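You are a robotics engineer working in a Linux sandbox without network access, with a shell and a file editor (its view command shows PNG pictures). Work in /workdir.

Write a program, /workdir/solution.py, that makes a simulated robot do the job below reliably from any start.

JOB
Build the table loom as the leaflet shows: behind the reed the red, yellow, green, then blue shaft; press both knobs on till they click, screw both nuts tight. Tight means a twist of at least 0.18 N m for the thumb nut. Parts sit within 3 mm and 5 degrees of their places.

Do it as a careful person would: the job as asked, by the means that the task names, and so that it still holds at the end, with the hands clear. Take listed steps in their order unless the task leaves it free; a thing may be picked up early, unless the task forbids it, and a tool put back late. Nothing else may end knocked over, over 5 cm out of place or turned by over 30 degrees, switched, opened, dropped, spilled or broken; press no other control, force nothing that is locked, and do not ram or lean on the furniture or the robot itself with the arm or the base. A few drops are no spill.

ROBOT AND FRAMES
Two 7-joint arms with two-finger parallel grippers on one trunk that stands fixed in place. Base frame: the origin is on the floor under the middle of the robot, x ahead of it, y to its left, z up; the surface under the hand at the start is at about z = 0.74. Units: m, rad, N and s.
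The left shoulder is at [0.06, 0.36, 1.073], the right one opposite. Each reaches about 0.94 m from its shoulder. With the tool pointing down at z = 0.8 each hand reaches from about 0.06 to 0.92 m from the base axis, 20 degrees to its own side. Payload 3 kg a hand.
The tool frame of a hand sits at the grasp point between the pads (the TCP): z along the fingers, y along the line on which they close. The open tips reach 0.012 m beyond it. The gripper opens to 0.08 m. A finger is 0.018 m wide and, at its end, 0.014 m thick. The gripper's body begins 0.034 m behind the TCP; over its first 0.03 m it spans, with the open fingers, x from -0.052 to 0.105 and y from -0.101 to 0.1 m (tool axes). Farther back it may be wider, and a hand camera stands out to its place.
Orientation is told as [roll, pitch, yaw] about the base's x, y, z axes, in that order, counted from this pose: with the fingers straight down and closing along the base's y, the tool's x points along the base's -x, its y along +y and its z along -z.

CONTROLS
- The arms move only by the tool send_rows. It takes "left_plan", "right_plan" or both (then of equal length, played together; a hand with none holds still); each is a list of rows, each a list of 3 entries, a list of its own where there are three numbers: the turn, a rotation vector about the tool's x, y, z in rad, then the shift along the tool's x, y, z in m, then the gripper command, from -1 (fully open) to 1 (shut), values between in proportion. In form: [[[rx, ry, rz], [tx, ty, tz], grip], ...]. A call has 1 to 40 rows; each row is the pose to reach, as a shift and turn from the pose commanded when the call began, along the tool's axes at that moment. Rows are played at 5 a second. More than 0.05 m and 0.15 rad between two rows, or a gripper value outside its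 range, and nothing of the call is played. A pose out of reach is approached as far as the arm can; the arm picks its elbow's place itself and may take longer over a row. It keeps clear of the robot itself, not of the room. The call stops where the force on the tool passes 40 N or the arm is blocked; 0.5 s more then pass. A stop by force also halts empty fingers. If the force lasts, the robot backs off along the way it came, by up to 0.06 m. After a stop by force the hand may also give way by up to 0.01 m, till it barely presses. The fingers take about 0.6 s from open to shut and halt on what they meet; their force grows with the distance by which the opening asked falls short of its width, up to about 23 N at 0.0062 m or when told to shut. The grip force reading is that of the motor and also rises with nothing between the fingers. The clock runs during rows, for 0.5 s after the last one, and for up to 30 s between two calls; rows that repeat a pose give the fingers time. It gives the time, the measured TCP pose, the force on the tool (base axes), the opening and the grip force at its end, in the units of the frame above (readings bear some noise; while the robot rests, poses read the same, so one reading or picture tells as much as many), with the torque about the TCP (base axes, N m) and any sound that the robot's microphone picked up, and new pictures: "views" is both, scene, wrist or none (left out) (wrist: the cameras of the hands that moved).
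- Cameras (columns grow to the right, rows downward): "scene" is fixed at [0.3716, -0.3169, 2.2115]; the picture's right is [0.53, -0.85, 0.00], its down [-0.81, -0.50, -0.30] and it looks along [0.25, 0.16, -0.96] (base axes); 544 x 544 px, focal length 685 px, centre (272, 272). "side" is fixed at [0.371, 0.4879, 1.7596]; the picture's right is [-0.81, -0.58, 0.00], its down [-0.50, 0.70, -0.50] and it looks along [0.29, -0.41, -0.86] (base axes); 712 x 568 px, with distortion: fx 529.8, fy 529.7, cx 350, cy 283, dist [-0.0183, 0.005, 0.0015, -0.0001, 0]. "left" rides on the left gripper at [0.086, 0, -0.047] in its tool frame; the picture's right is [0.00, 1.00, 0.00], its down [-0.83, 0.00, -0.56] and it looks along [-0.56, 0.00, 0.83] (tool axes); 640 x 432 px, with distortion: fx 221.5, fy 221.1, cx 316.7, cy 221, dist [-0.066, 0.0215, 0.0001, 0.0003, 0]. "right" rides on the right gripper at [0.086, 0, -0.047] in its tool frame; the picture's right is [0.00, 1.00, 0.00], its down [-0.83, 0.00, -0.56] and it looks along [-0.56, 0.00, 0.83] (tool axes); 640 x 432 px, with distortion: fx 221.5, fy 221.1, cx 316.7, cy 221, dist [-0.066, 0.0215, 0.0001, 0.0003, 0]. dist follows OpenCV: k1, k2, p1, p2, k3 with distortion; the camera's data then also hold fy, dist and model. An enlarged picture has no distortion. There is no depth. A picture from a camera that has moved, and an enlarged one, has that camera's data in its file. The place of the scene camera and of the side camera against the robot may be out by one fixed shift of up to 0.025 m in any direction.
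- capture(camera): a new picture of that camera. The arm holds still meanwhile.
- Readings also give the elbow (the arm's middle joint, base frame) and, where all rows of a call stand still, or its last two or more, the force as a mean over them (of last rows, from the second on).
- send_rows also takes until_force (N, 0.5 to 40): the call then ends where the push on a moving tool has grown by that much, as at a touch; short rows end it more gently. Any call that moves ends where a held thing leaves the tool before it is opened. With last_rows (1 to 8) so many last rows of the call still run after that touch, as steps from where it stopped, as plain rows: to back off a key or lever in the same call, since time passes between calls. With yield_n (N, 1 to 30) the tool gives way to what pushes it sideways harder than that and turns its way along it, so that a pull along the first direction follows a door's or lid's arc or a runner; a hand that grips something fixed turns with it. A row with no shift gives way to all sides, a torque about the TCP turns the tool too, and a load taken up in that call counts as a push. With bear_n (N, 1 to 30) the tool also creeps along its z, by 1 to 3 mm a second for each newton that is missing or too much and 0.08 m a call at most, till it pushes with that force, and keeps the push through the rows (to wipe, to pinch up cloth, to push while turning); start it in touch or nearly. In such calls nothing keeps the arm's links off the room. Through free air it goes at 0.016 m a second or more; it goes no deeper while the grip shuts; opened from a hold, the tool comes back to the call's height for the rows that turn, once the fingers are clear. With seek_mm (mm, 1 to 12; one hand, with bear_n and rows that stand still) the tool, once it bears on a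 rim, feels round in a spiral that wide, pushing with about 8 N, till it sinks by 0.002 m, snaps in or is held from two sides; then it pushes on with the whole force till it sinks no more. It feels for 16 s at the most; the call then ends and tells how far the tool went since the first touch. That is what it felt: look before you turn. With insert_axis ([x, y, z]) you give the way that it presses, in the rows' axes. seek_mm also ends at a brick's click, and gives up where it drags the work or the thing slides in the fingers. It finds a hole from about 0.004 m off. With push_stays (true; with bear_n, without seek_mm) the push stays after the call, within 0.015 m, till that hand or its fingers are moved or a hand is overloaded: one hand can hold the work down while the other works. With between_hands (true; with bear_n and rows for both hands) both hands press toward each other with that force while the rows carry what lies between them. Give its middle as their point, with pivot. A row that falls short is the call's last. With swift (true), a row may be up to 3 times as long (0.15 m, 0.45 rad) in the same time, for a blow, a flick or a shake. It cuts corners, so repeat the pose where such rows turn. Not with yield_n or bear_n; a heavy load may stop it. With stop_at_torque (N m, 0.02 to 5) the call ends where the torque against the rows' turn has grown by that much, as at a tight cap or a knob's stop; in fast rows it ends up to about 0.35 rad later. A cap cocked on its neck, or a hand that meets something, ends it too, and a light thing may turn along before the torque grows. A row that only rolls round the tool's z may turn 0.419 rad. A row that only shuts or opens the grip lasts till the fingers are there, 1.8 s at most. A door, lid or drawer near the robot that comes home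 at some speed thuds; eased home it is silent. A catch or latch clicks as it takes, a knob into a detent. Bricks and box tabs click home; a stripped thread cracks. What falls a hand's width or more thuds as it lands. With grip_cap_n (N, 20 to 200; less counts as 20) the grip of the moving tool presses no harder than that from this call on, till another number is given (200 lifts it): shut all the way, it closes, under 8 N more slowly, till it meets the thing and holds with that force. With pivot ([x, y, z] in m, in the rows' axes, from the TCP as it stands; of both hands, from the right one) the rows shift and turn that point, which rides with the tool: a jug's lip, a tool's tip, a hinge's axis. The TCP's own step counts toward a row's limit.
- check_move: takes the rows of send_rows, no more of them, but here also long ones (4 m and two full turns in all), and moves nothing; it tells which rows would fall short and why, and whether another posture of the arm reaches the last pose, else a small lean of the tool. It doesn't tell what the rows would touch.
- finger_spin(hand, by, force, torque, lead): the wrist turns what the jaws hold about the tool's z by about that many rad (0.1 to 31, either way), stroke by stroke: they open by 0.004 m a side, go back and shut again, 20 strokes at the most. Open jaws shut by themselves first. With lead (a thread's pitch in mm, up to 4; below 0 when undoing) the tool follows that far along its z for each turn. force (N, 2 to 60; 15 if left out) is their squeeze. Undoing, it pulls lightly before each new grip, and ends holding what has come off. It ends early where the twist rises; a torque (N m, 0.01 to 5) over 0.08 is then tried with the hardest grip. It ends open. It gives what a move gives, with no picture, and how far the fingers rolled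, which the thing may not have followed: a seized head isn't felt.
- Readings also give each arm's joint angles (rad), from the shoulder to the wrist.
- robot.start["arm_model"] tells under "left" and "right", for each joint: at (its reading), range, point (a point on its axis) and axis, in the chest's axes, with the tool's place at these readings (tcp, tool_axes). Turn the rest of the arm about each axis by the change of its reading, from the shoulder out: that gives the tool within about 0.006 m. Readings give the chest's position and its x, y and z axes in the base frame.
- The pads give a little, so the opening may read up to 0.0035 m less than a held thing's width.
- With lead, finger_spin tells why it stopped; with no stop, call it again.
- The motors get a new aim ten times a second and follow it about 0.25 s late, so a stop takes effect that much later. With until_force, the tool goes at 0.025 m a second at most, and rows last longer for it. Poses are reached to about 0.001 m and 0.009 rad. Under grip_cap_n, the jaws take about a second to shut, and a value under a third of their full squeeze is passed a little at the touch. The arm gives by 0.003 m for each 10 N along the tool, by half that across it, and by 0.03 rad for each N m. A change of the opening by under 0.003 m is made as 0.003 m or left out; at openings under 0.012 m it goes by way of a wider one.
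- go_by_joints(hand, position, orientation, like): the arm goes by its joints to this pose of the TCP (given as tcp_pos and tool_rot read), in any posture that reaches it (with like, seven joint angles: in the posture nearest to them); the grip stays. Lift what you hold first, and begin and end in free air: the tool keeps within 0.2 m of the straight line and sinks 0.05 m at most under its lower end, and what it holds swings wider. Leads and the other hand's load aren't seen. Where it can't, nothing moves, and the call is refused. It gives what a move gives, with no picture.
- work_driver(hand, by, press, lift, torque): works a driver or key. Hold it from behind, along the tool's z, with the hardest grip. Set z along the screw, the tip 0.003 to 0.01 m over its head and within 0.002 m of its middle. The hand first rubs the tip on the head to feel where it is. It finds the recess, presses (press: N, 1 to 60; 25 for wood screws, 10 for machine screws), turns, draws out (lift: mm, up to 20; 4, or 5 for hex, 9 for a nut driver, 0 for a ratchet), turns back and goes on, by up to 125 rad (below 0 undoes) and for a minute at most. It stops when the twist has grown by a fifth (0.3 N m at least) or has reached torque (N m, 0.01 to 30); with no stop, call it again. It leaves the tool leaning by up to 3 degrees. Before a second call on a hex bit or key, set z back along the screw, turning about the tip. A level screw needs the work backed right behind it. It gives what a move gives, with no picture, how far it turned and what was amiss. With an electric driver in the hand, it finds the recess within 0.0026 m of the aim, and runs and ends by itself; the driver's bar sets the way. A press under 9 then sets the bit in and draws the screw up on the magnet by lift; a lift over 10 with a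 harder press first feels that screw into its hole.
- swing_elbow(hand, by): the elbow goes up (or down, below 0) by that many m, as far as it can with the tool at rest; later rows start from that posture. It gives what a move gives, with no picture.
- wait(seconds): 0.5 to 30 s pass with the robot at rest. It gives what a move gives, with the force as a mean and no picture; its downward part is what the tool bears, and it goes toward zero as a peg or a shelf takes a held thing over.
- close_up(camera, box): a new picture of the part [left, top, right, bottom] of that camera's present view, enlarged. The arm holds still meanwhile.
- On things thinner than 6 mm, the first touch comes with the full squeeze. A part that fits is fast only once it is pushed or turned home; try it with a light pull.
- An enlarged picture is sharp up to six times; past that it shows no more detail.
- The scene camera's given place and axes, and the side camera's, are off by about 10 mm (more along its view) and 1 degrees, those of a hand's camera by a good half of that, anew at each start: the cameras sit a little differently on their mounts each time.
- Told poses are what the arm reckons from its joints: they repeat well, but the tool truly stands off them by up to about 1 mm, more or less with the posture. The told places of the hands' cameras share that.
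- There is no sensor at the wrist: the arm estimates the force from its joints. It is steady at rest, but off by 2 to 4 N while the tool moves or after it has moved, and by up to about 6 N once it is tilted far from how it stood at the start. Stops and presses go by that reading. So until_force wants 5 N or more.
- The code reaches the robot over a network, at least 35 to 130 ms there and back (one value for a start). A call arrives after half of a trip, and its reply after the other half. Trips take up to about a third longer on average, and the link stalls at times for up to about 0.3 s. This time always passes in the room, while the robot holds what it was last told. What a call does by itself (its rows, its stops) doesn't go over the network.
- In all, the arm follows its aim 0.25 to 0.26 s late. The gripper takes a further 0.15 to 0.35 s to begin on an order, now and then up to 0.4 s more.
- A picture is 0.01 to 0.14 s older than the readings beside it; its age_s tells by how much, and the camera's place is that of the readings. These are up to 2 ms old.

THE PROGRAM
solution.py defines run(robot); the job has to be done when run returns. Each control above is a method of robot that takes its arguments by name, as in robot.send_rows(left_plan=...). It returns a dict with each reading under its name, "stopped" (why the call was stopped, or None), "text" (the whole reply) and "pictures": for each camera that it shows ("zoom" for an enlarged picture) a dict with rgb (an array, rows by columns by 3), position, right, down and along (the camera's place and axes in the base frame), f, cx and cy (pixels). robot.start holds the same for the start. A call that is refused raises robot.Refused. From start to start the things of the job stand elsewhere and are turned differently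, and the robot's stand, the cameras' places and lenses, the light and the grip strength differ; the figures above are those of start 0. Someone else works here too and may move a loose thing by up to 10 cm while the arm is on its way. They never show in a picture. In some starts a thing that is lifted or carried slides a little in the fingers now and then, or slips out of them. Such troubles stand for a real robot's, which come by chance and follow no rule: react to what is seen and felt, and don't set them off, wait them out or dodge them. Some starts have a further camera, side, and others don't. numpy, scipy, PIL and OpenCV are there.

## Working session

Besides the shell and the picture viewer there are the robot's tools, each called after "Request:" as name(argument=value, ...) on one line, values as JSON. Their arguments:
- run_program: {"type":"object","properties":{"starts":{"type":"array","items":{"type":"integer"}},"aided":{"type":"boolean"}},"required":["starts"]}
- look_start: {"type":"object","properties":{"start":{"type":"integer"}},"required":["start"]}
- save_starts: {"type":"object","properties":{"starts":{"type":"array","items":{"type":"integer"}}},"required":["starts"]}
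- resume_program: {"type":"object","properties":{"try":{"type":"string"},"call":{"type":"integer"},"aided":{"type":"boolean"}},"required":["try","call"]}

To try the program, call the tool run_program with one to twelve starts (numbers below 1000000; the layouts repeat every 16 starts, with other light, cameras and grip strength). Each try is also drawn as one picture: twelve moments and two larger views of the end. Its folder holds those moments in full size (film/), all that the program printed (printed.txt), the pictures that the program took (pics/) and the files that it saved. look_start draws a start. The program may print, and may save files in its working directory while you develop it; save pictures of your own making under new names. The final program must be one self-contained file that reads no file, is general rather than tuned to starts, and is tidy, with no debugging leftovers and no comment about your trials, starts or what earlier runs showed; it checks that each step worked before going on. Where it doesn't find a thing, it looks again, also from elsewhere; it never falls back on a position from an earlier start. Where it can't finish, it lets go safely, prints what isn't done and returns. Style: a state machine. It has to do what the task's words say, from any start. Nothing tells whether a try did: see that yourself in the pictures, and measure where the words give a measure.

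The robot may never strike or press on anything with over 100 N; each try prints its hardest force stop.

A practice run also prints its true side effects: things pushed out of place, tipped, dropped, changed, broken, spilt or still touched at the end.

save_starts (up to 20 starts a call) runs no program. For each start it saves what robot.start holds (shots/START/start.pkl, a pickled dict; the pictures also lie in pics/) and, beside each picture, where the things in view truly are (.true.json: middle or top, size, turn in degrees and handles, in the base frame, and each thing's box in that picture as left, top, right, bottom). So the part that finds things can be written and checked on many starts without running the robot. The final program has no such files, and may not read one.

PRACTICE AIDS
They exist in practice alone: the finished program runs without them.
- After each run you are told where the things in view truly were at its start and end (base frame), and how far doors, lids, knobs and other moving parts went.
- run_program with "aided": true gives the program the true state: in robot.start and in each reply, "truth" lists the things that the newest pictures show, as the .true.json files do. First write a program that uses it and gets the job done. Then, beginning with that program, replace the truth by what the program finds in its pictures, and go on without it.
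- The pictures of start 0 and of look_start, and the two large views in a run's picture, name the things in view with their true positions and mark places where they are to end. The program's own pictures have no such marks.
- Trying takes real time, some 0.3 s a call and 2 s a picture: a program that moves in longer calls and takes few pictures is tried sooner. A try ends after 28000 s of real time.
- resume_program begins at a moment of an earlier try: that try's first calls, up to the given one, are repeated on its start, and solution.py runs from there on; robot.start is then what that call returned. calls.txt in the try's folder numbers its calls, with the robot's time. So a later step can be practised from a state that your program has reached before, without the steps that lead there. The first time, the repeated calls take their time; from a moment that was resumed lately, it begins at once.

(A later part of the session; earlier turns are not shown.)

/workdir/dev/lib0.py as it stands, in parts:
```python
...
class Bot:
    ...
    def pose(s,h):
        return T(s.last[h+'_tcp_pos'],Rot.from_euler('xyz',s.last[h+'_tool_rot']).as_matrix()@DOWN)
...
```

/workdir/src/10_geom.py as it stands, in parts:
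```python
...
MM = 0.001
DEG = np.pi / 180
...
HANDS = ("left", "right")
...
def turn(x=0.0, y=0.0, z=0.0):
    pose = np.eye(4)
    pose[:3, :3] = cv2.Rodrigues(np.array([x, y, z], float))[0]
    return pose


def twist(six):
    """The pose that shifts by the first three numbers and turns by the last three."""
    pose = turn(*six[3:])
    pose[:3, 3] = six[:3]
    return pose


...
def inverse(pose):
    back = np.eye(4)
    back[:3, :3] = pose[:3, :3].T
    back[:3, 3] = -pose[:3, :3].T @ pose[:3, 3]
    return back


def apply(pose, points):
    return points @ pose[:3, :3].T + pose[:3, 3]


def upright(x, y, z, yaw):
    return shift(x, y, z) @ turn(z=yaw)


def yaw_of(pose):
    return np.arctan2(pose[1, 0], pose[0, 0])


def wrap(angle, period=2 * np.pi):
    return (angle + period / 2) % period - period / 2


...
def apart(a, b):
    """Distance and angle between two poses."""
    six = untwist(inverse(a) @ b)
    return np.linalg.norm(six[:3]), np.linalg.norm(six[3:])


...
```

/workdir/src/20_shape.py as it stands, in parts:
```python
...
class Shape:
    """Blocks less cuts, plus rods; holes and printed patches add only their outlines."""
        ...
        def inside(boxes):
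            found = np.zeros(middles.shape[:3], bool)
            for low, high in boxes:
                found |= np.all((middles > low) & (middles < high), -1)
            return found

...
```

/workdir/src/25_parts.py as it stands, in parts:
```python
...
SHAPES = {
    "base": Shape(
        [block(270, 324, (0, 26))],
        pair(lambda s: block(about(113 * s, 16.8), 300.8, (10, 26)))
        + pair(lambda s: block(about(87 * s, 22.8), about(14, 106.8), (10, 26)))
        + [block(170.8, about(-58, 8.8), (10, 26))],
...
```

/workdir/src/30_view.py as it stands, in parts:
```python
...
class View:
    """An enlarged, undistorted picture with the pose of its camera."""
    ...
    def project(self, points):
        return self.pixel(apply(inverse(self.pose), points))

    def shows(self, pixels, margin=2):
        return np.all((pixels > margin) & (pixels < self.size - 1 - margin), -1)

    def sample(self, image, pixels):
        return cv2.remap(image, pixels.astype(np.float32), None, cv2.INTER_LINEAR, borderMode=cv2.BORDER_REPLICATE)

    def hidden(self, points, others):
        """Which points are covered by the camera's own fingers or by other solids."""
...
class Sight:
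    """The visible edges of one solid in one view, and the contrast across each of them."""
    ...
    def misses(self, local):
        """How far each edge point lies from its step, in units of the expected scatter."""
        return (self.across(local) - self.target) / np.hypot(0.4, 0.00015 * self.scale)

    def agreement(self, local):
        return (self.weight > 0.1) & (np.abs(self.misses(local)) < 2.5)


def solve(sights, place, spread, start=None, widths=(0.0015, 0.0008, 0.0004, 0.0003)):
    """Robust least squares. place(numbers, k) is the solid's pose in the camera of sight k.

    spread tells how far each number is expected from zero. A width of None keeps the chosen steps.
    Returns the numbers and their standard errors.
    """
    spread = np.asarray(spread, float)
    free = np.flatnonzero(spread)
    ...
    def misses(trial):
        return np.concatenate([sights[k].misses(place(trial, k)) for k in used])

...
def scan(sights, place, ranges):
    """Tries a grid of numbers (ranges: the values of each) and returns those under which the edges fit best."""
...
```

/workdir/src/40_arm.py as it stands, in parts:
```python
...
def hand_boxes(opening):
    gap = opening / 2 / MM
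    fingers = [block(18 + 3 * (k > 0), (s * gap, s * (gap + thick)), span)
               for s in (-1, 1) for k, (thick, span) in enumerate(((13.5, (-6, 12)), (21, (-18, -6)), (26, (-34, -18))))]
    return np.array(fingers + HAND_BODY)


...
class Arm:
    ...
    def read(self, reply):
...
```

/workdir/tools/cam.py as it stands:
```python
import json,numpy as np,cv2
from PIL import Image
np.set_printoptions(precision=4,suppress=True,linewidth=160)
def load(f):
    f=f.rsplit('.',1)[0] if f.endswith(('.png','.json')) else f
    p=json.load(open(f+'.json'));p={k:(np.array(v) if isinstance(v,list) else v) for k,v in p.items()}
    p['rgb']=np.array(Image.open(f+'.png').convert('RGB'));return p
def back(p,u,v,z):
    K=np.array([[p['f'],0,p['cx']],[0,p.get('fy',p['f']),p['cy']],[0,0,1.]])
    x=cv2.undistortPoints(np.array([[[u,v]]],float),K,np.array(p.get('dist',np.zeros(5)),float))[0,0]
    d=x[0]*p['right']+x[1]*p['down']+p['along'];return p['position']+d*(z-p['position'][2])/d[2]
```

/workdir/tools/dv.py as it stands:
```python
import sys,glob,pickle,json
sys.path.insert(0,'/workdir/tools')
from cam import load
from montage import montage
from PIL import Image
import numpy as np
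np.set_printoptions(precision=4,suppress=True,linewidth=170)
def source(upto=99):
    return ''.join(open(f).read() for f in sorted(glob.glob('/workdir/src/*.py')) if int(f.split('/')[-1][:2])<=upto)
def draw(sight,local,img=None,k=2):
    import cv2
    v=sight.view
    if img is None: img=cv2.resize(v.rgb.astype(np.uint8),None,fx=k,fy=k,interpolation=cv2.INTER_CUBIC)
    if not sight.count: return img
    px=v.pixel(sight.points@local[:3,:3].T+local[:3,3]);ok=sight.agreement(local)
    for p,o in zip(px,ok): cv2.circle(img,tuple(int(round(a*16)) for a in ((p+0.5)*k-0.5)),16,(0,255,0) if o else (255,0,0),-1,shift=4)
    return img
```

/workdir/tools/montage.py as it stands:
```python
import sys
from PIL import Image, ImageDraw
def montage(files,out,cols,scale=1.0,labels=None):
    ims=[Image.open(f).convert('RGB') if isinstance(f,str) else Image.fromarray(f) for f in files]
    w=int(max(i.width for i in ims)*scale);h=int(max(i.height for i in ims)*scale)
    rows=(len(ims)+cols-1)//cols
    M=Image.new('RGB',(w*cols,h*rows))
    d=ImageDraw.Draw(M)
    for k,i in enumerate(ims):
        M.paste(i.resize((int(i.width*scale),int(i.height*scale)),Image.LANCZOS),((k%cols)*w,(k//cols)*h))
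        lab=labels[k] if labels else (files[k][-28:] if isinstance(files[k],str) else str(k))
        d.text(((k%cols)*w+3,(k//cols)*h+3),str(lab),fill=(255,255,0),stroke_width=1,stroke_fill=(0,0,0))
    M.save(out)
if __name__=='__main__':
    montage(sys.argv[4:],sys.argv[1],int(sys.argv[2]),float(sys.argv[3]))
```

View /workdir/tmp/a.png

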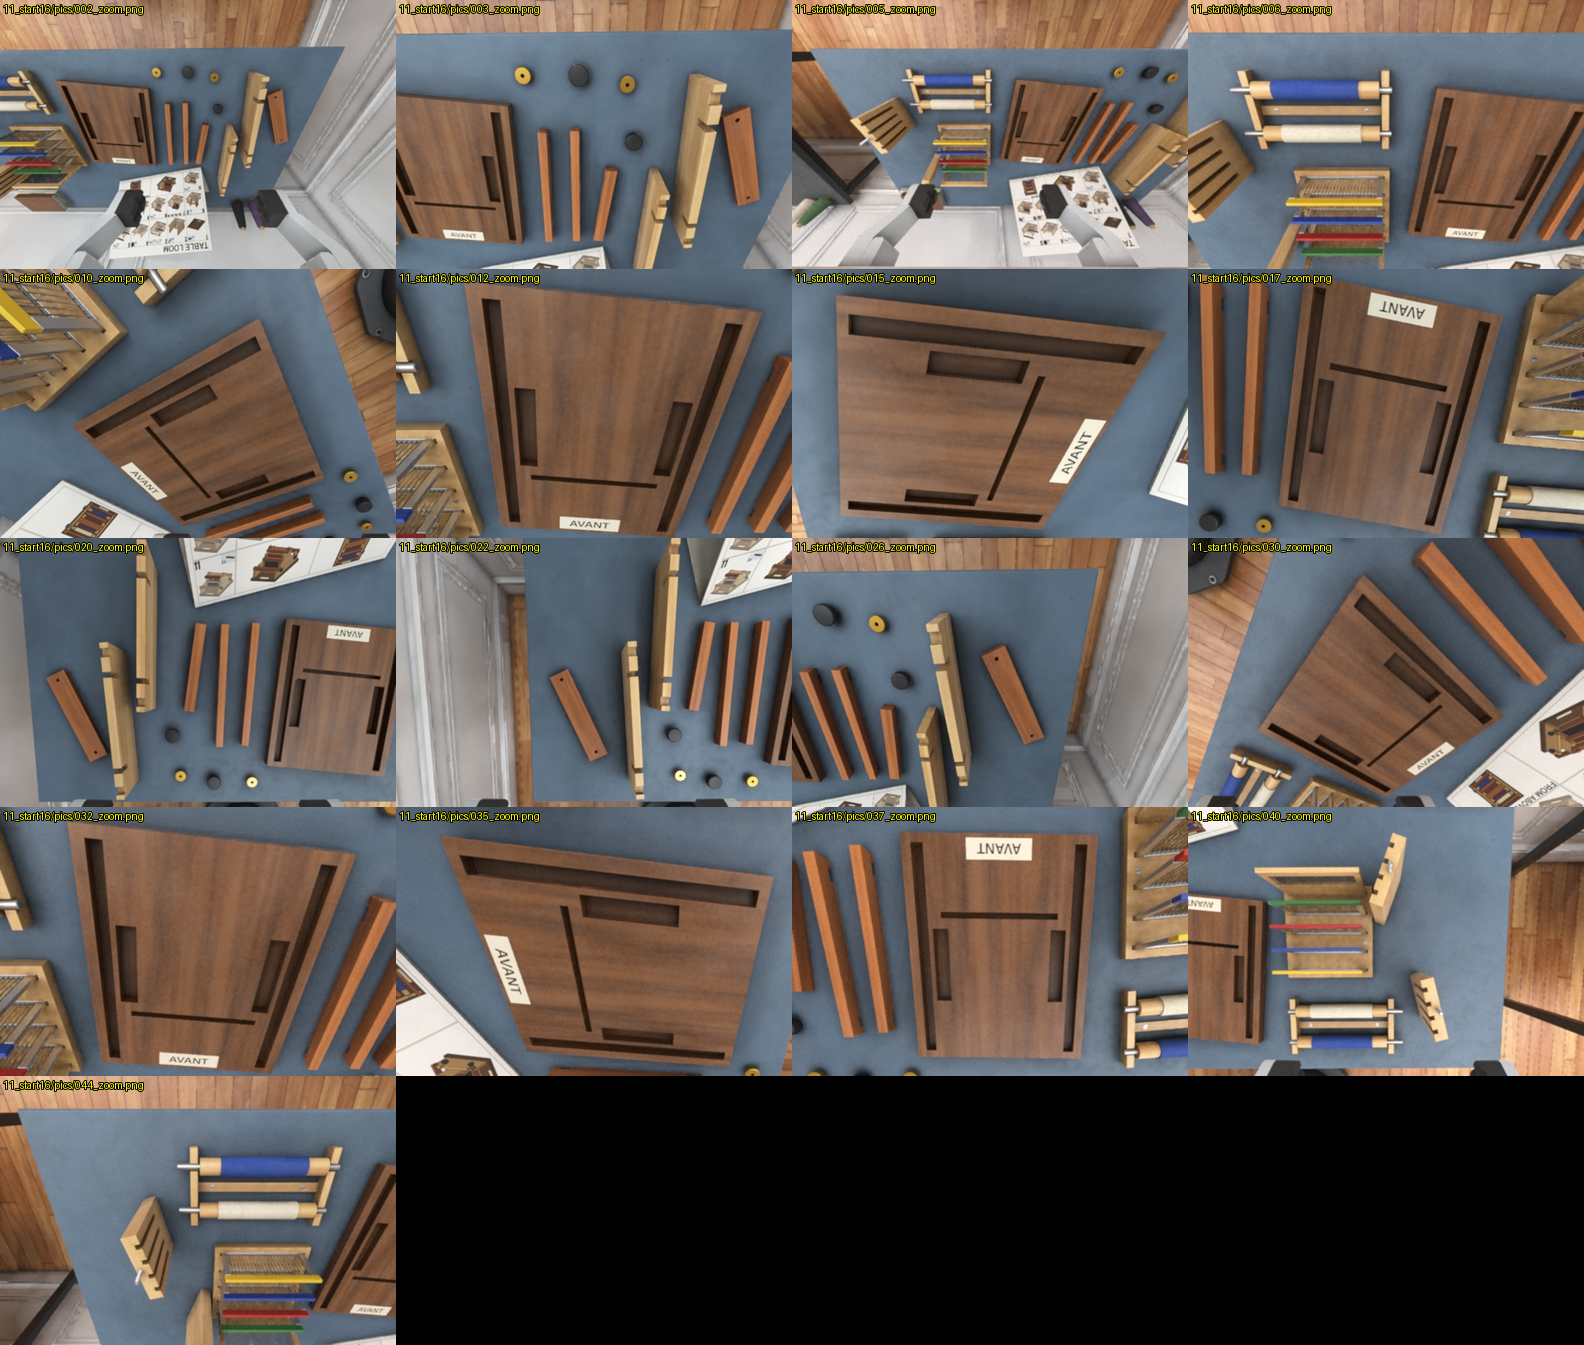

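```bash
cd /workdir && cat >> tools/dv.py <<'EOF'
SETS=[16,33,50,67,84,101,118,135,152,169,186,203,220,237,254,271]
def survey(s): return pickle.load(open(glob.glob(f'/workdir/runs/01[12]_start{s}/survey.pkl')[0],'rb'))
def truth(s):
    """list of (kind, colour, x,y,z,yaw) in my frames"""
    out={}
    for f in glob.glob(f'/workdir/shots/{s}/pics/*.true.json')+glob.glob(f'/workdir/shots/{s%16}/pics/*.true.json'):
        for t in json.load(open(f))['things']: out[(t['name'],round(t['centre'][0],2),round(t['centre'][1],2))]=t
    res=[]
    for t in out.values():
        n=t['name'];x,y,z=t['centre'];a=t['yaw'];z0=0.74
        k={'loom base':'base','loom side':'side','breast beam':'beam','castle post':'post','cloth roller':'cloth','warp roller':'warp','loom reed':'reed','reed cap':'cap','castle top':'top'}.get(n,n.split()[0])
        if k in('side','post'): a+=90
        if k in('cloth','warp'): a=-90;y+=0.0095;z0=0.761
        if k in('red','yellow','green','blue','reed'): z0=0.745
        if not any(r[0]==k and abs(r[1]-x)+abs(r[2]-y)<0.02 for r in res): res.append((k,x,y,z0,np.radians(a)))
    return res
EOF
cat > dev/c1.py <<'EOF'
import sys;sys.path.insert(0,'tools')
from dv import *
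exec(source(40))
def calibrate(views,pose):
    S=SHAPES['base'];sights=[]
    for v in views:
        L=inverse(v.told)@pose;pl=lambda n,k:L@twist(n)
        n=scan([Sight(v,S,pose,0.025)],pl,[np.arange(-14,15)*MM]*2+[np.arange(-12,13,3)*MM,[0],[0],np.arange(-3,4)*0.5*DEG])
        for it in range(2):
            s=Sight(v,S,pose@twist(n),0.005,)
            n,e=solve([s],pl,[.01,.01,.01,.02,.02,.02],n,widths=(0.003,0.002,0.001,0.0005))
        sights.append(s)
    pl=lambda n,k: inverse(views[k].told@twist(n[:6]))@pose@twist(n[6:])
    n,e=solve(sights,pl,[.006]*3+[.01]*3+[.01,.01,.003,.002,.002,.02],widths=(None,None,None,0.001,0.0005,0.0003))
    return twist(n[:6]),pose@twist(n[6:]),n,e,[round(s.agreement(pl(n,k)).mean(),2).item() for k,s in enumerate(sights)]
mounts={}
for s in SETS:
    d=survey(s);T=truth(s);b=[t for t in T if t[0]=='base'][0];pose=upright(*b[1:])
    res={}
    for h in HANDS:
        views=[View(v['pic']) for v in d['views'] if v['tag']=='cal' and v['hand']==h]
        M,P,n,e,ag=calibrate(views,pose);mounts[s,h]=M;res[h]=n
        print(s,h[0],np.round(n*1e3,1),ag)
    print('    L-R',np.round((res['left']-res['right'])[6:]*1e3,1),len(T))
print(np.round(e*1e3,2))
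pickle.dump(mounts,open('tmp/mounts.pkl','wb'))
EOF
time python dev/c1.py
```

```text
16 l [-1.6 -1.9  2.6  7.9 -9.5  1.   0.7 -0.2 -0.4  0.2 -0.8  7.9] [0.87, 0.88, 0.91, 0.88]
16 r [ 0.  -1.4 -3.4  4.2 -0.8 -2.2  0.6 -1.1 -0.2 -0.3 -0.5  5.2] [0.81, 0.88, 0.83, 0.85]
    L-R [ 0.1  0.9 -0.2  0.5 -0.2  2.7] 16
33 l [ -3.3  -1.3  -2.    8.   -6.4  -1.1   0.3  -0.8  -2.1  -1.3   1.5 -10.6] [0.87, 0.9, 0.89, 0.93]
33 r [  0.9   2.8   6.  -11.6  10.1   0.9  -0.7   0.4   0.    0.1   1.   -9.3] [0.87, 0.91, 0.91, 0.93]
    L-R [ 0.9 -1.3 -2.1 -1.4  0.5 -1.3] 16
50 l [-1.4 -0.8  4.3 -1.7 -2.5  4.8  0.6  1.  -1.3  1.   0.5  4.3] [0.89, 0.97, 0.88, 0.93]
50 r [  4.7   1.4   9.5 -10.2   3.5  -1.5   0.4   0.7  -0.    0.1  -0.4   5.4] [0.86, 0.89, 0.92, 0.91]
    L-R [ 0.2  0.3 -1.2  0.9  0.9 -1. ] 16
67 l [ 7.5 -2.7  6.1  8.4 -3.6  5.  -1.7 -0.1 -1.3 -2.1  1.  10.3] [0.85, 0.9, 0.81, 0.89]
67 r [ -3.6   2.6   5.2 -10.3   4.5  -1.4  -0.1   0.1  -1.    0.2   1.7   9.7] [0.86, 0.94, 0.93, 0.93]
    L-R [-1.6 -0.2 -0.4 -2.3 -0.7  0.6] 16
84 l [-0.2 -1.3 -2.1 -9.2  0.6 -8.   0.1  0.5  0.8  1.  -0.3 -2.8] [0.92, 0.95, 0.91, 0.84]
84 r [ 5.7 -0.7 -8.8 -8.2 -1.2 -5.1  0.   0.2 -0.2  1.6 -1.8 -6.2] [0.87, 0.92, 0.93, 0.9]
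    L-R [ 0.1  0.3  1.  -0.6  1.5  3.4] 16
101 l [-4.7 -1.7  6.3 -1.2  0.5 -1.4 -0.5  0.8 -1.8  0.3 -0.3  7.2] [0.88, 0.9, 0.9, 0.91]
101 r [ 1.6  1.5 -2.5  1.7 -2.6 10.3  0.2  0.2 -0.3 -1.1 -0.3  5.8] [0.83, 0.89, 0.86, 0.91]
    L-R [-0.7  0.6 -1.5  1.4  0.   1.4] 16
118 l [-0.2 -1.2  5.2 21.5 -9.5  8.  -0.7  0.9 -0.5  0.7  1.2 -4.2] [0.85, 0.9, 0.92, 0.89]
118 r [ 2.3  1.3  2.5 -4.   0.4  1.7  0.4  1.2 -0.7  0.4  0.7 -5.9] [0.91, 0.94, 0.91, 0.92]
    L-R [-1.1 -0.3  0.2  0.3  0.4  1.6] 16
135 l [-1.3 -3.6 -4.3  4.7  3.2  4.2  0.7 -0.8 -1.3 -1.1 -2.4  6.9] [0.86, 0.9, 0.85, 0.91]
135 r [-3.4 -5.2 -8.7 -2.4 -8.4 -5.7  0.3 -0.2 -0.9 -0.4 -0.6  0.6] [0.85, 0.92, 0.87, 0.91]
    L-R [ 0.4 -0.6 -0.4 -0.7 -1.8  6.3] 16
152 l [-3.2 -1.3  4.7 -8.6  6.4  3.8  0.7  0.1 -1.   0.8  0.1  5. ] [0.84, 0.91, 0.87, 0.91]
152 r [ 2.4 -0.1 -6.1  1.6  5.5 -1.2 -0.2 -0.4 -0.8 -0.5  1.   7.4] [0.85, 0.91, 0.91, 0.92]
    L-R [ 1.   0.5 -0.2  1.3 -1.  -2.4] 16
169 l [ 1.  -2.2 11.8  0.3  1.2  0.8 -0.2  1.1  0.4  3.6  3.  -3.3] [0.81, 0.9, 0.86, 0.87]
169 r [ 4.4 -4.6  0.3 14.   8.1 11.1  0.5  1.   0.5  2.  -0.5  0. ] [0.85, 0.91, 0.9, 0.91]
    L-R [-0.7  0.1 -0.   1.6  3.5 -3.4] 16
186 l [ 4.9 -3.1  8.6  4.7  8.2  2.2 -0.5  0.3 -1.1 -1.3 -1.   0.4] [0.9, 0.94, 0.97, 0.92]
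186 r [-2.3  0.5 -2.7 -0.4  4.   9.1  0.3 -0.   0.4 -1.1 -0.6  2.6] [0.93, 0.95, 0.9, 0.91]
    L-R [-0.7  0.4 -1.5 -0.2 -0.4 -2.1] 16
203 l [ -6.5  -2.3 -10.4 -12.6 -13.4  -5.1  -0.4   0.6  -1.3   0.2  -0.8   5.8] [0.84, 0.89, 0.9, 0.89]
203 r [  3.3  -1.3 -14.4  -3.8  -1.5   9.7   0.4  -0.2  -3.4  -2.1  -0.2   5.8] [0.83, 0.86, 0.84, 0.88]
    L-R [-0.8  0.8  2.1  2.3 -0.6  0. ] 16
220 l [  2.    3.1  -1.4  -3.7 -12.2  -3.3   0.1   0.1  -1.2  -1.    0.2  -1.2] [0.87, 0.9, 0.91, 0.9]
220 r [  2.   -1.9 -11.   -2.1  -1.8  -5.4  -0.4   0.1  -1.4  -1.2  -0.2   2.1] [0.83, 0.89, 0.88, 0.91]
    L-R [ 0.4  0.   0.3  0.2  0.5 -3.3] 16
237 l [ 1.1 -1.6  1.5 -0.1  2.8  6.2 -0.6  0.7 -2.6 -0.6  3.1 -4.7] [0.86, 0.89, 0.9, 0.89]
237 r [-1.4 -6.   3.3  0.2  2.1 10.1 -1.  -0.2 -0.7 -0.8  1.1  0.9] [0.88, 0.9, 0.89, 0.9]
    L-R [ 0.4  0.9 -1.9  0.2  1.9 -5.6] 16
254 l [-3.6  0.5  0.8  7.2 11.3  1.1 -0.   0.2 -2.1 -0.1  2.3 -5.6] [0.89, 0.93, 0.93, 0.92]
254 r [-6.5 -0.5  0.2 -1.4  6.  -9.2 -0.5  0.2 -0.5 -0.1  1.8 -4.6] [0.94, 0.92, 0.94, 0.92]
    L-R [ 0.5 -0.  -1.6 -0.   0.5 -1. ] 16
271 l [ 2.6 -5.3 -1.4  3.  -3.1 -3.1 -0.  -0.6 -0.2 -0.6  0.   4.9] [0.85, 0.92, 0.86, 0.91]
271 r [-0.8 -5.3 -9.1  2.9 -3.9  2.9 -0.   0.3 -1.3 -1.6  0.4  0.8] [0.87, 0.91, 0.84, 0.9]
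    L-R [ 0.  -0.9  1.1  1.  -0.4  4.1] 16
[0.24 0.31 0.27 0.65 0.7  0.8  0.07 0.05 0.32 0.65 0.76 0.93]
real	0m29.905s
user	0m40.200s
sys	0m4.547s
```

```bash
cd /workdir && cat > dev/c2.py <<'EOF'
import sys;sys.path.insert(0,'tools')
from dv import *
exec(source(40))
mounts=pickle.load(open('tmp/mounts.pkl','rb'))
TOP={'base':(200,100,26),'side':(150,6,100),'beam':(240,6,26),'post':(90,4,166),'top':(160,30,16),'cap':(170,10,24),'reed':(150,2,135),'cloth':(120,14,14),'warp':(120,14,14)}
for c in('red','yellow','green','blue'):TOP[c]=(150,1,105)
st={};ims=[]
def feat(rgb):
    l=np.log(rgb+6);return np.stack([l[...,0]-l[...,2],l[...,1]-(l[...,0]+l[...,2])/2,l.mean(-1)],-1)
for s in SETS:
    d=survey(s);T=truth(s);views=[]
    for v in d['views']:
        V=View(v['pic'],mounts[s,v['hand']]);V.tag=v['tag'];V.hand=v['hand']
        g=np.stack(np.meshgrid(np.arange(0.52,1.0,0.01),np.arange(-0.75,0.6,0.01),[0.74]),-1).reshape(-1,3)
        px=V.project(g);px=px[V.shows(px)];f=feat(V.sample(V.rgb,px[None]))[0]
        tab=np.median(f[f[:,0]<np.percentile(f[:,0],40)],0)
        if V.tag=='wide': views.append(V)
        if V.tag not in('over','near'):continue
        st.setdefault('table',[]).append(tab)
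        for k,x,y,z,a in T:
            L,W,H=TOP[k];g=np.stack(np.meshgrid(np.linspace(-L/2,L/2,20),np.linspace(-W/2,W/2,3)-(4 if k=='post' else 0),[H]),-1).reshape(-1,3)*MM
            p=apply(upright(x,y,z,a),g);px=V.project(p)
            if V.shows(px).all() and abs(V.pose[1,3]-y)<0.25: st.setdefault(k,[]).append(np.median(feat(V.sample(V.rgb,px[None]))[0],0)-tab)
    X,Y=np.meshgrid(np.arange(1.15,0.45,-0.004),np.arange(0.9,-1.0,-0.004),indexing='ij');g=np.stack([X,Y,0*X+0.74],-1)
    o=[V.sample(V.rgb,V.project(g))*V.shows(V.project(g))[...,None] for V in views]
    im=np.where((Y>-0.1)[...,None],o[0],o[1]).astype(np.uint8)
    for yy in (0.8,0.7,0.6,-0.7,-0.8,-0.9): im[::4,int(round((0.9-yy)/0.004))]=(255,0,0)
    ims.append(im)
for k,v in st.items():
    v=np.array(v);print(k,len(v),*[np.round(np.percentile(v,q,axis=0),2) for q in(2,50,98)])
montage(ims,'tmp/a.png',3,1.0)
EOF
python dev/c2.py
```

```text
table 112 [-0.35 -0.01  4.48] [-0.23  0.02  4.75] [-0.1   0.04  5.06]
side 114 [0.55 0.05 0.3 ] [0.76 0.07 0.43] [0.87 0.1  0.59]
beam 64 [ 0.87 -0.04  0.08] [ 1.05 -0.    0.18] [1.17 0.05 0.29]
cap 61 [ 0.92 -0.04  0.01] [ 1.1  -0.01  0.1 ] [1.18 0.03 0.23]
base 16 [ 0.82 -0.03 -0.22] [ 0.88 -0.03 -0.16] [ 0.9  -0.02 -0.08]
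cloth 48 [-0.61 -0.16 -0.2 ] [-0.59 -0.16 -0.12] [-0.56 -0.15  0.01]
warp 48 [0.25 0.   0.44] [0.37 0.02 0.6 ] [0.43 0.03 0.74]
red 48 [ 1.11 -0.46 -0.26] [ 1.25 -0.41 -0.16] [ 1.29 -0.14  0.02]
yellow 48 [0.85 0.26 0.18] [1.27 0.37 0.29] [1.46 0.44 0.43]
green 48 [ 0.22  0.18 -0.27] [ 0.28  0.42 -0.14] [0.48 0.47 0.01]
blue 48 [-0.59 -0.18 -0.19] [-0.53 -0.17 -0.09] [-0.02 -0.14  0.09]
top 62 [ 0.86 -0.04 -0.07] [ 1.14 -0.01  0.03] [1.21 0.03 0.21]
post 42 [0.46 0.04 0.32] [0.68 0.07 0.45] [0.74 0.08 0.54]
reed 16 [0.48 0.05 0.33] [0.69 0.08 0.45] [0.74 0.09 0.49]
```

View /workdir/tmp/a.png

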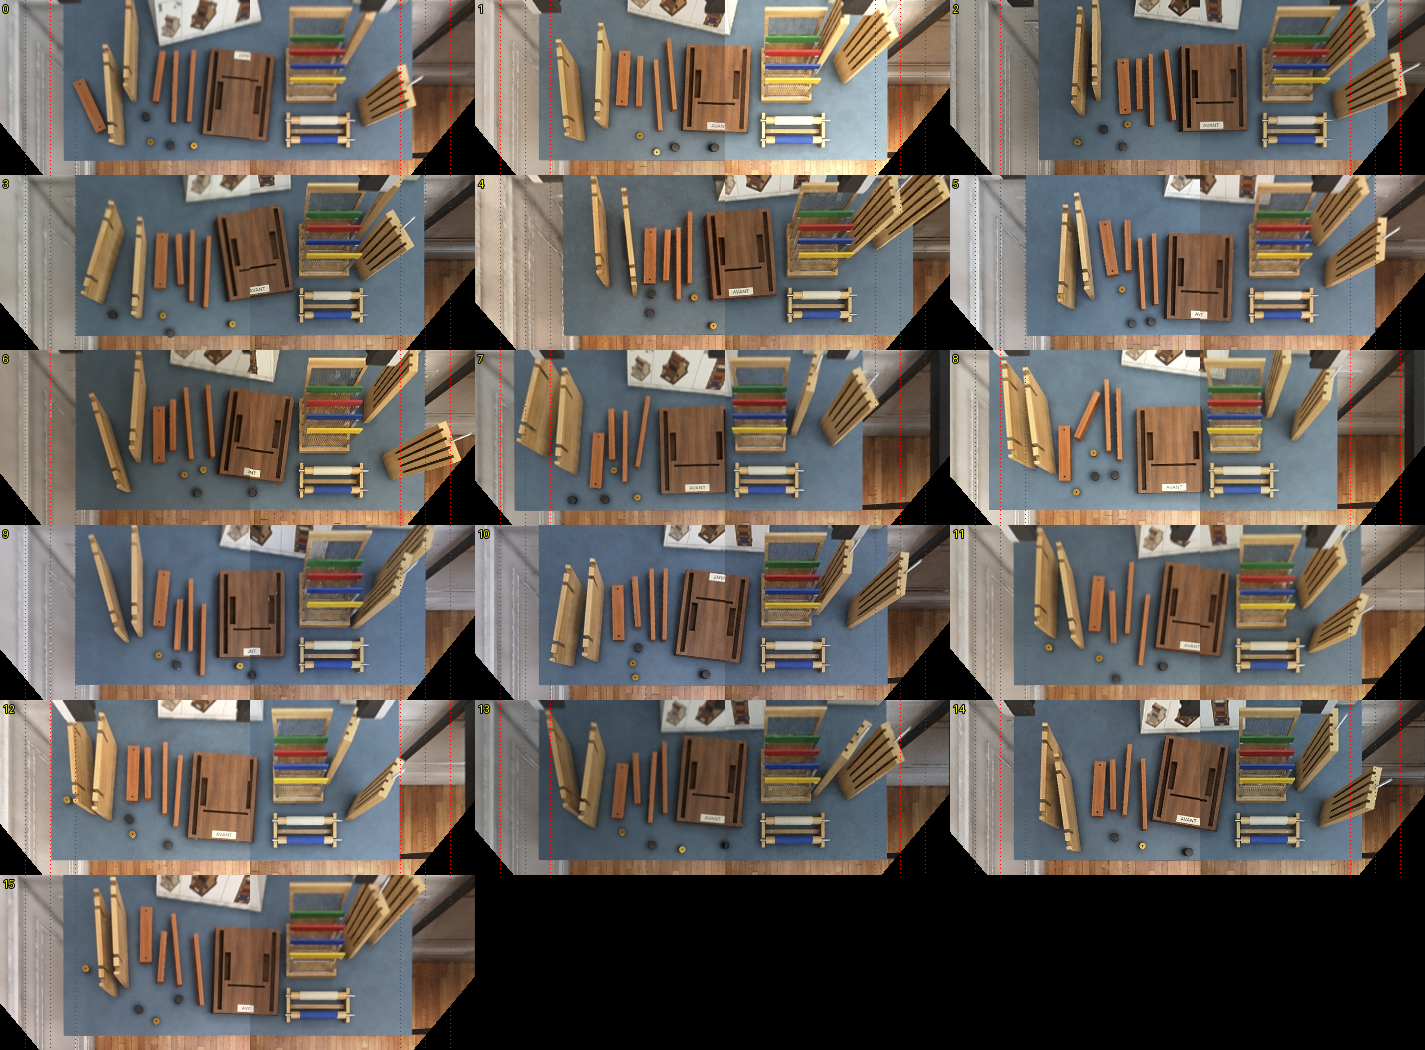

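```bash
cd /workdir
cat > src/35_find.py <<'EOF'
# ---------------------------------------------------------------- finding the parts

TABLE_Z = 0.74
GRAIN = 0.002
# Colours as warmth, greenness and lightness against the table top, with their scatter.
PAINTS = {
    "pine": ((0.74, 0.07, 0.43), (0.25, 0.10, 0.27)),
    "cherry": ((1.08, -0.01, 0.10), (0.25, 0.10, 0.27)),
    "walnut": ((0.88, -0.03, -0.16), (0.25, 0.10, 0.27)),
    "cream": ((0.37, 0.02, 0.60), (0.15, 0.08, 0.22)),
    "black": ((0.12, -0.01, -0.55), (0.18, 0.08, 0.25)),
    "brass": ((1.05, 0.20, 0.15), (0.40, 0.11, 0.50)),
    "red": ((1.20, -0.40, -0.15), (0.35, 0.15, 0.35)),
    "yellow": ((1.25, 0.36, 0.30), (0.35, 0.12, 0.35)),
    "green": ((0.30, 0.40, -0.13), (0.25, 0.15, 0.35)),
    "blue": ((-0.55, -0.16, -0.10), (0.20, 0.10, 0.35)),
}


class Kind:
    """A sort of part: its solid, its colour, and the face (in mm) that it shows from above."""

    def __init__(self, shape, paint, face, rest=0, count=1, flips=False):
        self.shape, self.paint, self.count, self.flips = SHAPES[shape], paint, count, flips
        self.form = shape
        self.rest = TABLE_Z + rest * MM
        length, width, self.height = np.array(face) * MM
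        self.round = length == width
        if self.round:
            angle = np.linspace(0, 2 * np.pi, 20, endpoint=False)
            self.normals = np.c_[np.cos(angle), np.sin(angle)]
            self.rim, self.weights = self.normals * length / 2, np.full(20, 1.5 / 20)
            self.inside, self.beyond = self.rim * 0.68, self.rim + self.normals * 0.009
        else:
            sides = [(x * length, s * width / 2) for s in (-1, 1) for x in np.linspace(-0.47, 0.47, 14)]
            ends = [(s * length / 2, y * width) for s in (-1, 1) for y in (-0.25, 0, 0.25)]
            self.rim, self.normals = np.array(sides + ends), np.array([(0, 1)] * 28 + [(1, 0)] * 6)
            self.weights = np.array([1 / 28] * 28 + [0.5 / 6] * 6)
            self.inside = np.array([(x * length, y * width) for x in np.linspace(-0.46, 0.46, 12) for y in (-0.2, 0.2)])
            self.beyond = np.array([(s * (length / 2 + 0.008), 0) for s in (-1, 1)])


SHAFT_ORDER = ("red", "yellow", "green", "blue")
KINDS = {
    "base": Kind("base", "walnut", (270, 324, 26), flips=True),
    "post": Kind("post", "pine", (106, 22, 166), count=2, flips=True),
    "side": Kind("side", "pine", (300, 16, 100), count=2),
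    "reed": Kind("reed", "pine", (170, 8, 135), rest=5),
    **{paint + " shaft": Kind("shaft", paint, (166, 6, 105), rest=5) for paint in SHAFT_ORDER},
    "cloth roller": Kind("roller", "blue", (140, 31, 0), rest=21, flips=True),
    "warp roller": Kind("roller", "cream", (140, 31, 0), rest=21, flips=True),
    "beam": Kind("beam", "cherry", (268, 16, 26), count=2),
    "castle top": Kind("top", "cherry", (212, 44, 16)),
    "reed cap": Kind("cap", "cherry", (190, 22, 24)),
    "knob": Kind("knob", "black", (33, 33, 23), count=2),
    "nut": Kind("nut", "brass", (25.4, 25.4, 16), count=2),
}


def colours(rgb):
    log = np.log(rgb + 6)
    return np.stack([log[..., 0] - log[..., 2], log[..., 1] - (log[..., 0] + log[..., 2]) / 2, log.mean(-1)], -1)


def likeness(view, paint, rgb):
    middle, scatter = np.array(PAINTS[paint])
    return np.exp(-0.5 * np.sum(((colours(rgb) - view.white - middle) / scatter) ** 2, -1))


def plan_view(view, image, bounds, z, grain=GRAIN):
    """The picture laid on a level plane; rows run along x and columns along y. Also tells what is covered."""
    xs, ys = (np.arange(low, high, grain) for low, high in np.transpose(bounds))
    pixels = view.project(np.stack(np.meshgrid(xs, ys, [z], indexing="ij"), -1)[:, :, 0])
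    return view.sample(image, np.clip(pixels, -9, 9999)), view.shows(pixels)


def propose(view, kind, bounds, most=4):
    """Upright poses within bounds at which the picture shows something like the kind's top face."""
    margin = np.abs(kind.rim).max() * 1.5 + 0.012
    wide = np.array(bounds) + [[-margin], [margin]]
    tone, covered = plan_view(view, view.tone, wide, kind.rest + kind.height)
    paint = likeness(view, kind.paint, tone ** 2 - 8) * covered
    tone = cv2.GaussianBlur(tone, (0, 0), 0.6)
    slopes = np.stack(np.gradient(tone, axis=(0, 1)), -1) * covered[..., None, None]
    seeds = cv2.dilate((paint > 0.3).astype(np.uint8), np.ones((7, 7) if kind.round else (1, 1)))
    rim = int(margin / GRAIN)
    seeds = np.argwhere(seeds[rim:-rim, rim:-rim]) + rim
    if not len(seeds):
        return []
    yaws = np.zeros(1) if kind.round else np.arange(0, np.pi, min(0.06, 0.003 / np.abs(kind.rim).max()))
    turns = np.array([[np.cos(yaws), np.sin(yaws)], [-np.sin(yaws), np.cos(yaws)]]).transpose(2, 0, 1)
    columns = paint.shape[1]

    def offsets(points):
        return np.rint(points @ turns / GRAIN).astype(int) @ [columns, 1]

    spots, paint = seeds @ [columns, 1], paint.ravel().astype(np.float32)
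    rough = sum(paint[spots[:, None] + column] for column in offsets(kind.inside[::3]).T).ravel()
    keep = np.argpartition(-rough, min(len(rough) - 1, 30000))[:30000]
    spot, yaw = spots[keep // len(yaws), None], keep % len(yaws)
    step = slopes.reshape(-1, 3, 2)[spot + offsets(kind.rim)[yaw]]
    step = np.linalg.norm(np.einsum("npcd,npd->npc", step, (kind.normals @ turns)[yaw]), axis=2)
    score = paint[spot + offsets(kind.inside)[yaw]].mean(1) - 0.5 * paint[spot + offsets(kind.beyond)[yaw]].mean(1)
    score = score + step / (step + 0.5) @ kind.weights
    places = wide[0] + seeds[keep // len(yaws)] * GRAIN
    found = []
    while len(found) < most and score.max() > 0.6:
        best = score.argmax()
        found.append((score[best], upright(*places[best], kind.rest, yaws[yaw[best]])))
        score[np.linalg.norm(places - places[best], axis=1) < 0.012] = 0
    return found


def settle(view, shape, pose, others=(), play=0.005, rise=0.001, lean=0.002, keep=None):
    """Fits a solid that stands about at pose. Returns its pose, the share of its edges seen there, and the sight."""
    local = inverse(view.pose) @ pose

    def place(numbers, _=0):
        return local @ twist(numbers)

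    steps = np.arange(-play, play + 1e-6, max(0.0007, play / 8))
    arm = np.abs(shape.bounds[:, :2]).max()
    spin = min(0.05, 0.7 * play / arm) * (arm > 0.02)
    yaws = np.linspace(-spin, spin, 9 if spin else 1)
    numbers = scan([Sight(view, shape, pose, 1.8 * play, others, keep)], place, [steps, steps, [0], [0], [0], yaws])
    sight = Sight(view, shape, pose @ twist(numbers), 0.004, others, keep)
    numbers, sight.errors = solve([sight], place, [play, play, rise, lean, lean, spin], numbers)
    share = sight.agreement(place(numbers)).sum() / (sight.count + 8)
    return pose @ twist(numbers), share, sight


def painted(view, kind, pose, others=()):
    """How much of the kind's top face is in view at pose, and how well that has its colour."""
    points = apply(pose, np.c_[kind.inside, np.full(len(kind.inside), kind.height)])
    pixels = view.project(points)
    seen = view.shows(pixels) & ~view.hidden(points, others)
    if not seen.any():
        return 0.0, 0.0
    return seen.mean(), likeness(view, kind.paint, view.sample(view.rgb, pixels[None, seen])).mean()


def weigh(views, kind, pose, others):
    """Fits a proposal in the two views that show it best. Returns its merit, from 0 to 1, and its pose."""
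    def worth(view):
        sight_line = pose[:3, 3] - view.pose[:3, 3]
        return painted(view, kind, pose, others)[0] ** 2 * view.focal * -sight_line[2] / (sight_line @ sight_line)

    worths = np.array([worth(view) for view in views])
    chosen = [views[k] for k in np.argsort(-worths)[:2] if worths[k] > 0.4 * worths.max()]
    best = 0.0, pose
    for flip in (0, np.pi)[:1 + kind.flips]:
        fits = [settle(view, kind.shape, pose @ turn(z=flip), others, 0.008) for view in chosen]
        merits = [fit[1] * min(1.0, 2.5 * painted(view, kind, fit[0], others)[1]) for view, fit in zip(chosen, fits)]
        if merits and np.mean(merits) > best[0]:
            best = np.mean(merits), fits[int(np.argmax(merits))][0]
    return best


def candidates(views, kind, bounds, others=()):
    """All likely poses of a kind with their merits, best first."""
    proposals = sorted((p for view in views for p in propose(view, kind, bounds)), key=lambda p: -p[0])
    tried = []
    for score, pose in proposals:
        if len(tried) < 3 + 2 * kind.count and all(apart(pose, known)[0] > 0.008 for known in tried):
            tried.append(pose)
    return sorted((weigh(views, kind, pose, others) for pose in tried), key=lambda c: -c[0])


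EOF
cat > dev/f1.py <<'EOF'
import sys;sys.path.insert(0,'tools')
from dv import *
exec(source(40))
import time
mounts=pickle.load(open('tmp/mounts.pkl','rb'))
def views_of(s,tags=('over','near')):
    out=[]
    for v in survey(s)['views']:
        if v['tag'] not in tags: continue
        V=View(v['pic'],mounts[s,v['hand']]);V.own=[(Shape(list(hand_boxes(v['width'])[:7])),v['tool'])]
        rgb,cov=plan_view(V,V.rgb,[[0.52,-0.75],[1.0,0.6]],0.74,0.01);f=colours(rgb[cov]);V.white=np.median(f[f[:,0]<np.percentile(f[:,0],40)],0)
        out.append(V)
    return out
NAME={'base':'base','post':'post','side':'side','reed':'reed','beam':'beam','castle top':'top','reed cap':'cap','cloth roller':'cloth','warp roller':'warp'}
if __name__=='__main__':
  for s in [SETS[int(a)] for a in sys.argv[1:]]:
    views=views_of(s);T=truth(s);others=[];t0=time.time();line=[]
    for name,kind in KINDS.items():
        c=candidates(views,kind,[[0.5,-0.85],[1.0,0.75]],others);k=NAME.get(name,name.split()[0])
        good=[];bad=[]
        for m,p in c:
            e=[(np.hypot(p[0,3]-t[1],p[1,3]-t[2])*1e3,abs(wrap(yaw_of(p)-t[4],2*np.pi if kind.flips else np.pi))/DEG) for t in T if t[0]==k]
            if e and min(e)[0]<4 and min(e)[1]<2:
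                if all(apart(p,q)[0]>0.01 for _,q in good): good.append((m,p))
            elif not e and len(good)<2 and all(apart(p,q)[0]>0.01 for _,q in good): good.append((m,p))
            elif all(apart(p,q)[0]>0.02 for _,q in good): bad.append(m)
        others+=[(kind.shape,p) for m,p in good]
        line.append('%s%s %s/%.0f'%('!!' if len(good)<kind.count else '',k,','.join('%.0f'%(100*m) for m,_ in good),100*max(bad+[0])))
    print(s,'%.0fs'%(time.time()-t0),' '.join(line))
EOF
OMP_NUM_THREADS=1 python dev/f1.py 0 1 2 3
```

```text
16 21s base 82/41 post 91,85/41 side 90,89/45 reed 64/25 red 69/62 yellow 70/70 green 62/54 blue 77/38 cloth 73/44 warp 82/0 beam 82,58/67 top 95/38 cap 87/0 knob 69,61/39 nut 54,38/22
33 20s base 87/59 !!post /22 side 97,85/71 reed 68/36 red 74/65 yellow 59/44 green 62/64 blue 78/78 cloth 85/45 warp 85/52 beam 85,64/57 top 87/32 cap 95/53 knob 58,43/32 nut 58,44/1
50 20s base 92/47 post 94,90/24 side 92,85/62 reed 66/32 red 73/62 yellow 72/60 green 71/62 blue 74/22 cloth 71/35 warp 84/38 beam 85,75/62 top 96/45 cap 86/65 knob 68,59/42 nut 65,54/16
67 21s base 92/60 post 94,87/36 side 88,84/42 reed 69/29 red 71/65 yellow 70/62 green 66/28 blue 75/40 cloth 80/43 warp 81/44 beam 78,64/47 top 84/40 cap 66/42 knob 63,53/37 nut 59,58/1
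```

```bash
cd /workdir && python - <<'EOF'
s=open('src/35_find.py').read()
s=s.replace('''    share = sight.agreement(place(numbers)).sum() / (sight.count + 8)
    return pose @ twist(numbers), share, sight
''','''    return pose @ twist(numbers), sight.merit(place(numbers)), sight
''')
s=s.replace("Returns its pose, the share of its edges seen there, and the sight.","Returns its pose, how well its edges agree, and the sight.")
s=s.replace('''    return seen.mean(), likeness(view, kind.paint, view.sample(view.rgb, pixels[None, seen])).mean()
''','''    like = likeness(view, kind.paint, view.sample(view.rgb, pixels[None, seen]))
    return seen.mean(), np.minimum(5 * like, 1).mean()
''')
s=s.replace("fit[1] * min(1.0, 2.5 * painted(view, kind, fit[0], others)[1])","fit[1] * painted(view, kind, fit[0], others)[1]")
open('src/35_find.py','w').write(s)
s=open('src/30_view.py').read()
s=s.replace('''        return (self.weight > 0.1) & (np.abs(self.misses(local)) < 2.5)
''','''        return (self.weight > 0.1) & (np.abs(self.misses(local)) < 2.5)

    def merit(self, local):
        """The share of edge points that agree; the long edges and those at either end count alike."""
        if not self.count:
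            return 0.0
        group = np.where(np.abs(self.tangents[:, 0]) > 0.7, 0, np.where(self.points[:, 0] > 0, 1, 2))
        agreed, counts = np.bincount(group, self.agreement(local), 3), np.bincount(group, minlength=3)
        return float(np.sum(agreed / (counts + 4)) / max(np.sum(counts / (counts + 4)), 1.5))
''')
open('src/30_view.py','w').write(s)
EOF
cat > dev/f2.py <<'EOF'
import sys;sys.path.insert(0,'dev')
from f1 import *
s=SETS[int(sys.argv[1])];views=views_of(s);kind=KINDS[sys.argv[2]];ims=[]
for v in views:
    img=v.rgb.astype(np.uint8).copy();ps=propose(v,kind,[[0.5,-0.85],[1.0,0.75]])
    for sc,p in ps:
        q,m,sight=settle(v,kind.shape,p,(),0.008);print(len(ims),round(sc,2),p[:2,3],round(yaw_of(p)/DEG),round(m,2),painted(v,kind,q))
        draw(sight,inverse(v.pose)@q,img,1)
    if ps: ims.append(img)
print([t for t in truth(s) if t[0]==sys.argv[2]])
montage(ims,'tmp/a.png',3,0.8)
EOF
python dev/f2.py 1 post
```

```text
0 1.38 [0.7805 0.3305] 10 0.38 (np.float64(1.0), np.float64(0.9168672148508691))
0 1.34 [0.6485 0.3325] 175 0.3 (np.float64(1.0), np.float64(1.0))
0 1.29 [0.7925 0.3305] 13 0.39 (np.float64(1.0), np.float64(0.8964522239153693))
0 1.29 [0.7465 0.3425] 178 0.39 (np.float64(1.0), np.float64(0.9575367298434556))
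1 1.57 [ 0.8045 -0.4195] 149 0.55 (np.float64(1.0), np.float64(0.9269055906124275))
1 1.44 [ 0.8145 -0.4275] 146 0.71 (np.float64(0.875), np.float64(0.9941261898374159))
1 1.42 [ 0.5865 -0.3275] 97 0.28 (np.float64(1.0), np.float64(0.5479425303163025))
1 1.39 [ 0.5865 -0.2995] 97 0.36 (np.float64(1.0), np.float64(0.6167284208991536))
2 1.37 [0.8385 0.3405] 165 0.25 (np.float64(1.0), np.float64(0.9197217158320635))
2 1.37 [0.7665 0.3465] 178 0.32 (np.float64(1.0), np.float64(0.9766715685489626))
2 1.33 [0.7245 0.3445] 13 0.22 (np.float64(1.0), np.float64(0.8482032308857163))
2 1.32 [0.8045 0.3445] 178 0.27 (np.float64(1.0), np.float64(0.927181739473267))
3 1.32 [0.7625 0.4845] 178 0.34 (np.float64(1.0), np.float64(0.7579100995400238))
3 1.31 [0.8465 0.3885] 6 0.29 (np.float64(1.0), np.float64(0.7155748836986592))
3 1.31 [0.7765 0.2205] 0 0.23 (np.float64(1.0), np.float64(0.5002581123270021))
3 1.31 [0.7245 0.4785] 0 0.37 (np.float64(1.0), np.float64(0.500067397853421))
4 1.34 [0.7065 0.4825] 178 0.33 (np.float64(1.0), np.float64(0.755001012452572))
4 1.33 [0.6745 0.4825] 10 0.72 (np.float64(1.0), np.float64(0.5024431195669354))
4 1.32 [0.7165 0.3905] 172 0.44 (np.float64(1.0), np.float64(0.9724031987380862))
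4 1.31 [0.7805 0.3945] 175 0.35 (np.float64(1.0), np.float64(0.885968861536266))
5 1.33 [ 0.8845 -0.4575] 0 0.56 (np.float64(1.0), np.float64(0.8417295065626575))
5 1.33 [ 0.8645 -0.5595] 19 0.89 (np.float64(1.0), np.float64(0.9168981513863103))
5 1.33 [ 0.9045 -0.4575] 175 0.45 (np.float64(1.0), np.float64(0.9708506858875285))
5 1.17 [ 0.7345 -0.7735] 0 0.41 (np.float64(1.0), np.float64(0.8502584188002452))
6 1.35 [ 0.7825 -0.5615] 159 0.53 (np.float64(1.0), np.float64(0.8302904829286364))
6 1.26 [ 0.7645 -0.5575] 165 0.33 (np.float64(1.0), np.float64(0.6382100302101171))
6 1.25 [ 0.5885 -0.3815] 81 0.31 (np.float64(1.0), np.float64(0.46324804556882865))
6 1.24 [ 0.8045 -0.4595] 6 0.62 (np.float64(1.0), np.float64(1.0))
[('post', 0.906, -0.457, 0.74, np.float64(-0.08726646259971647)), ('post', 0.867, -0.557, 0.74, np.float64(0.3839724354387525))]
```

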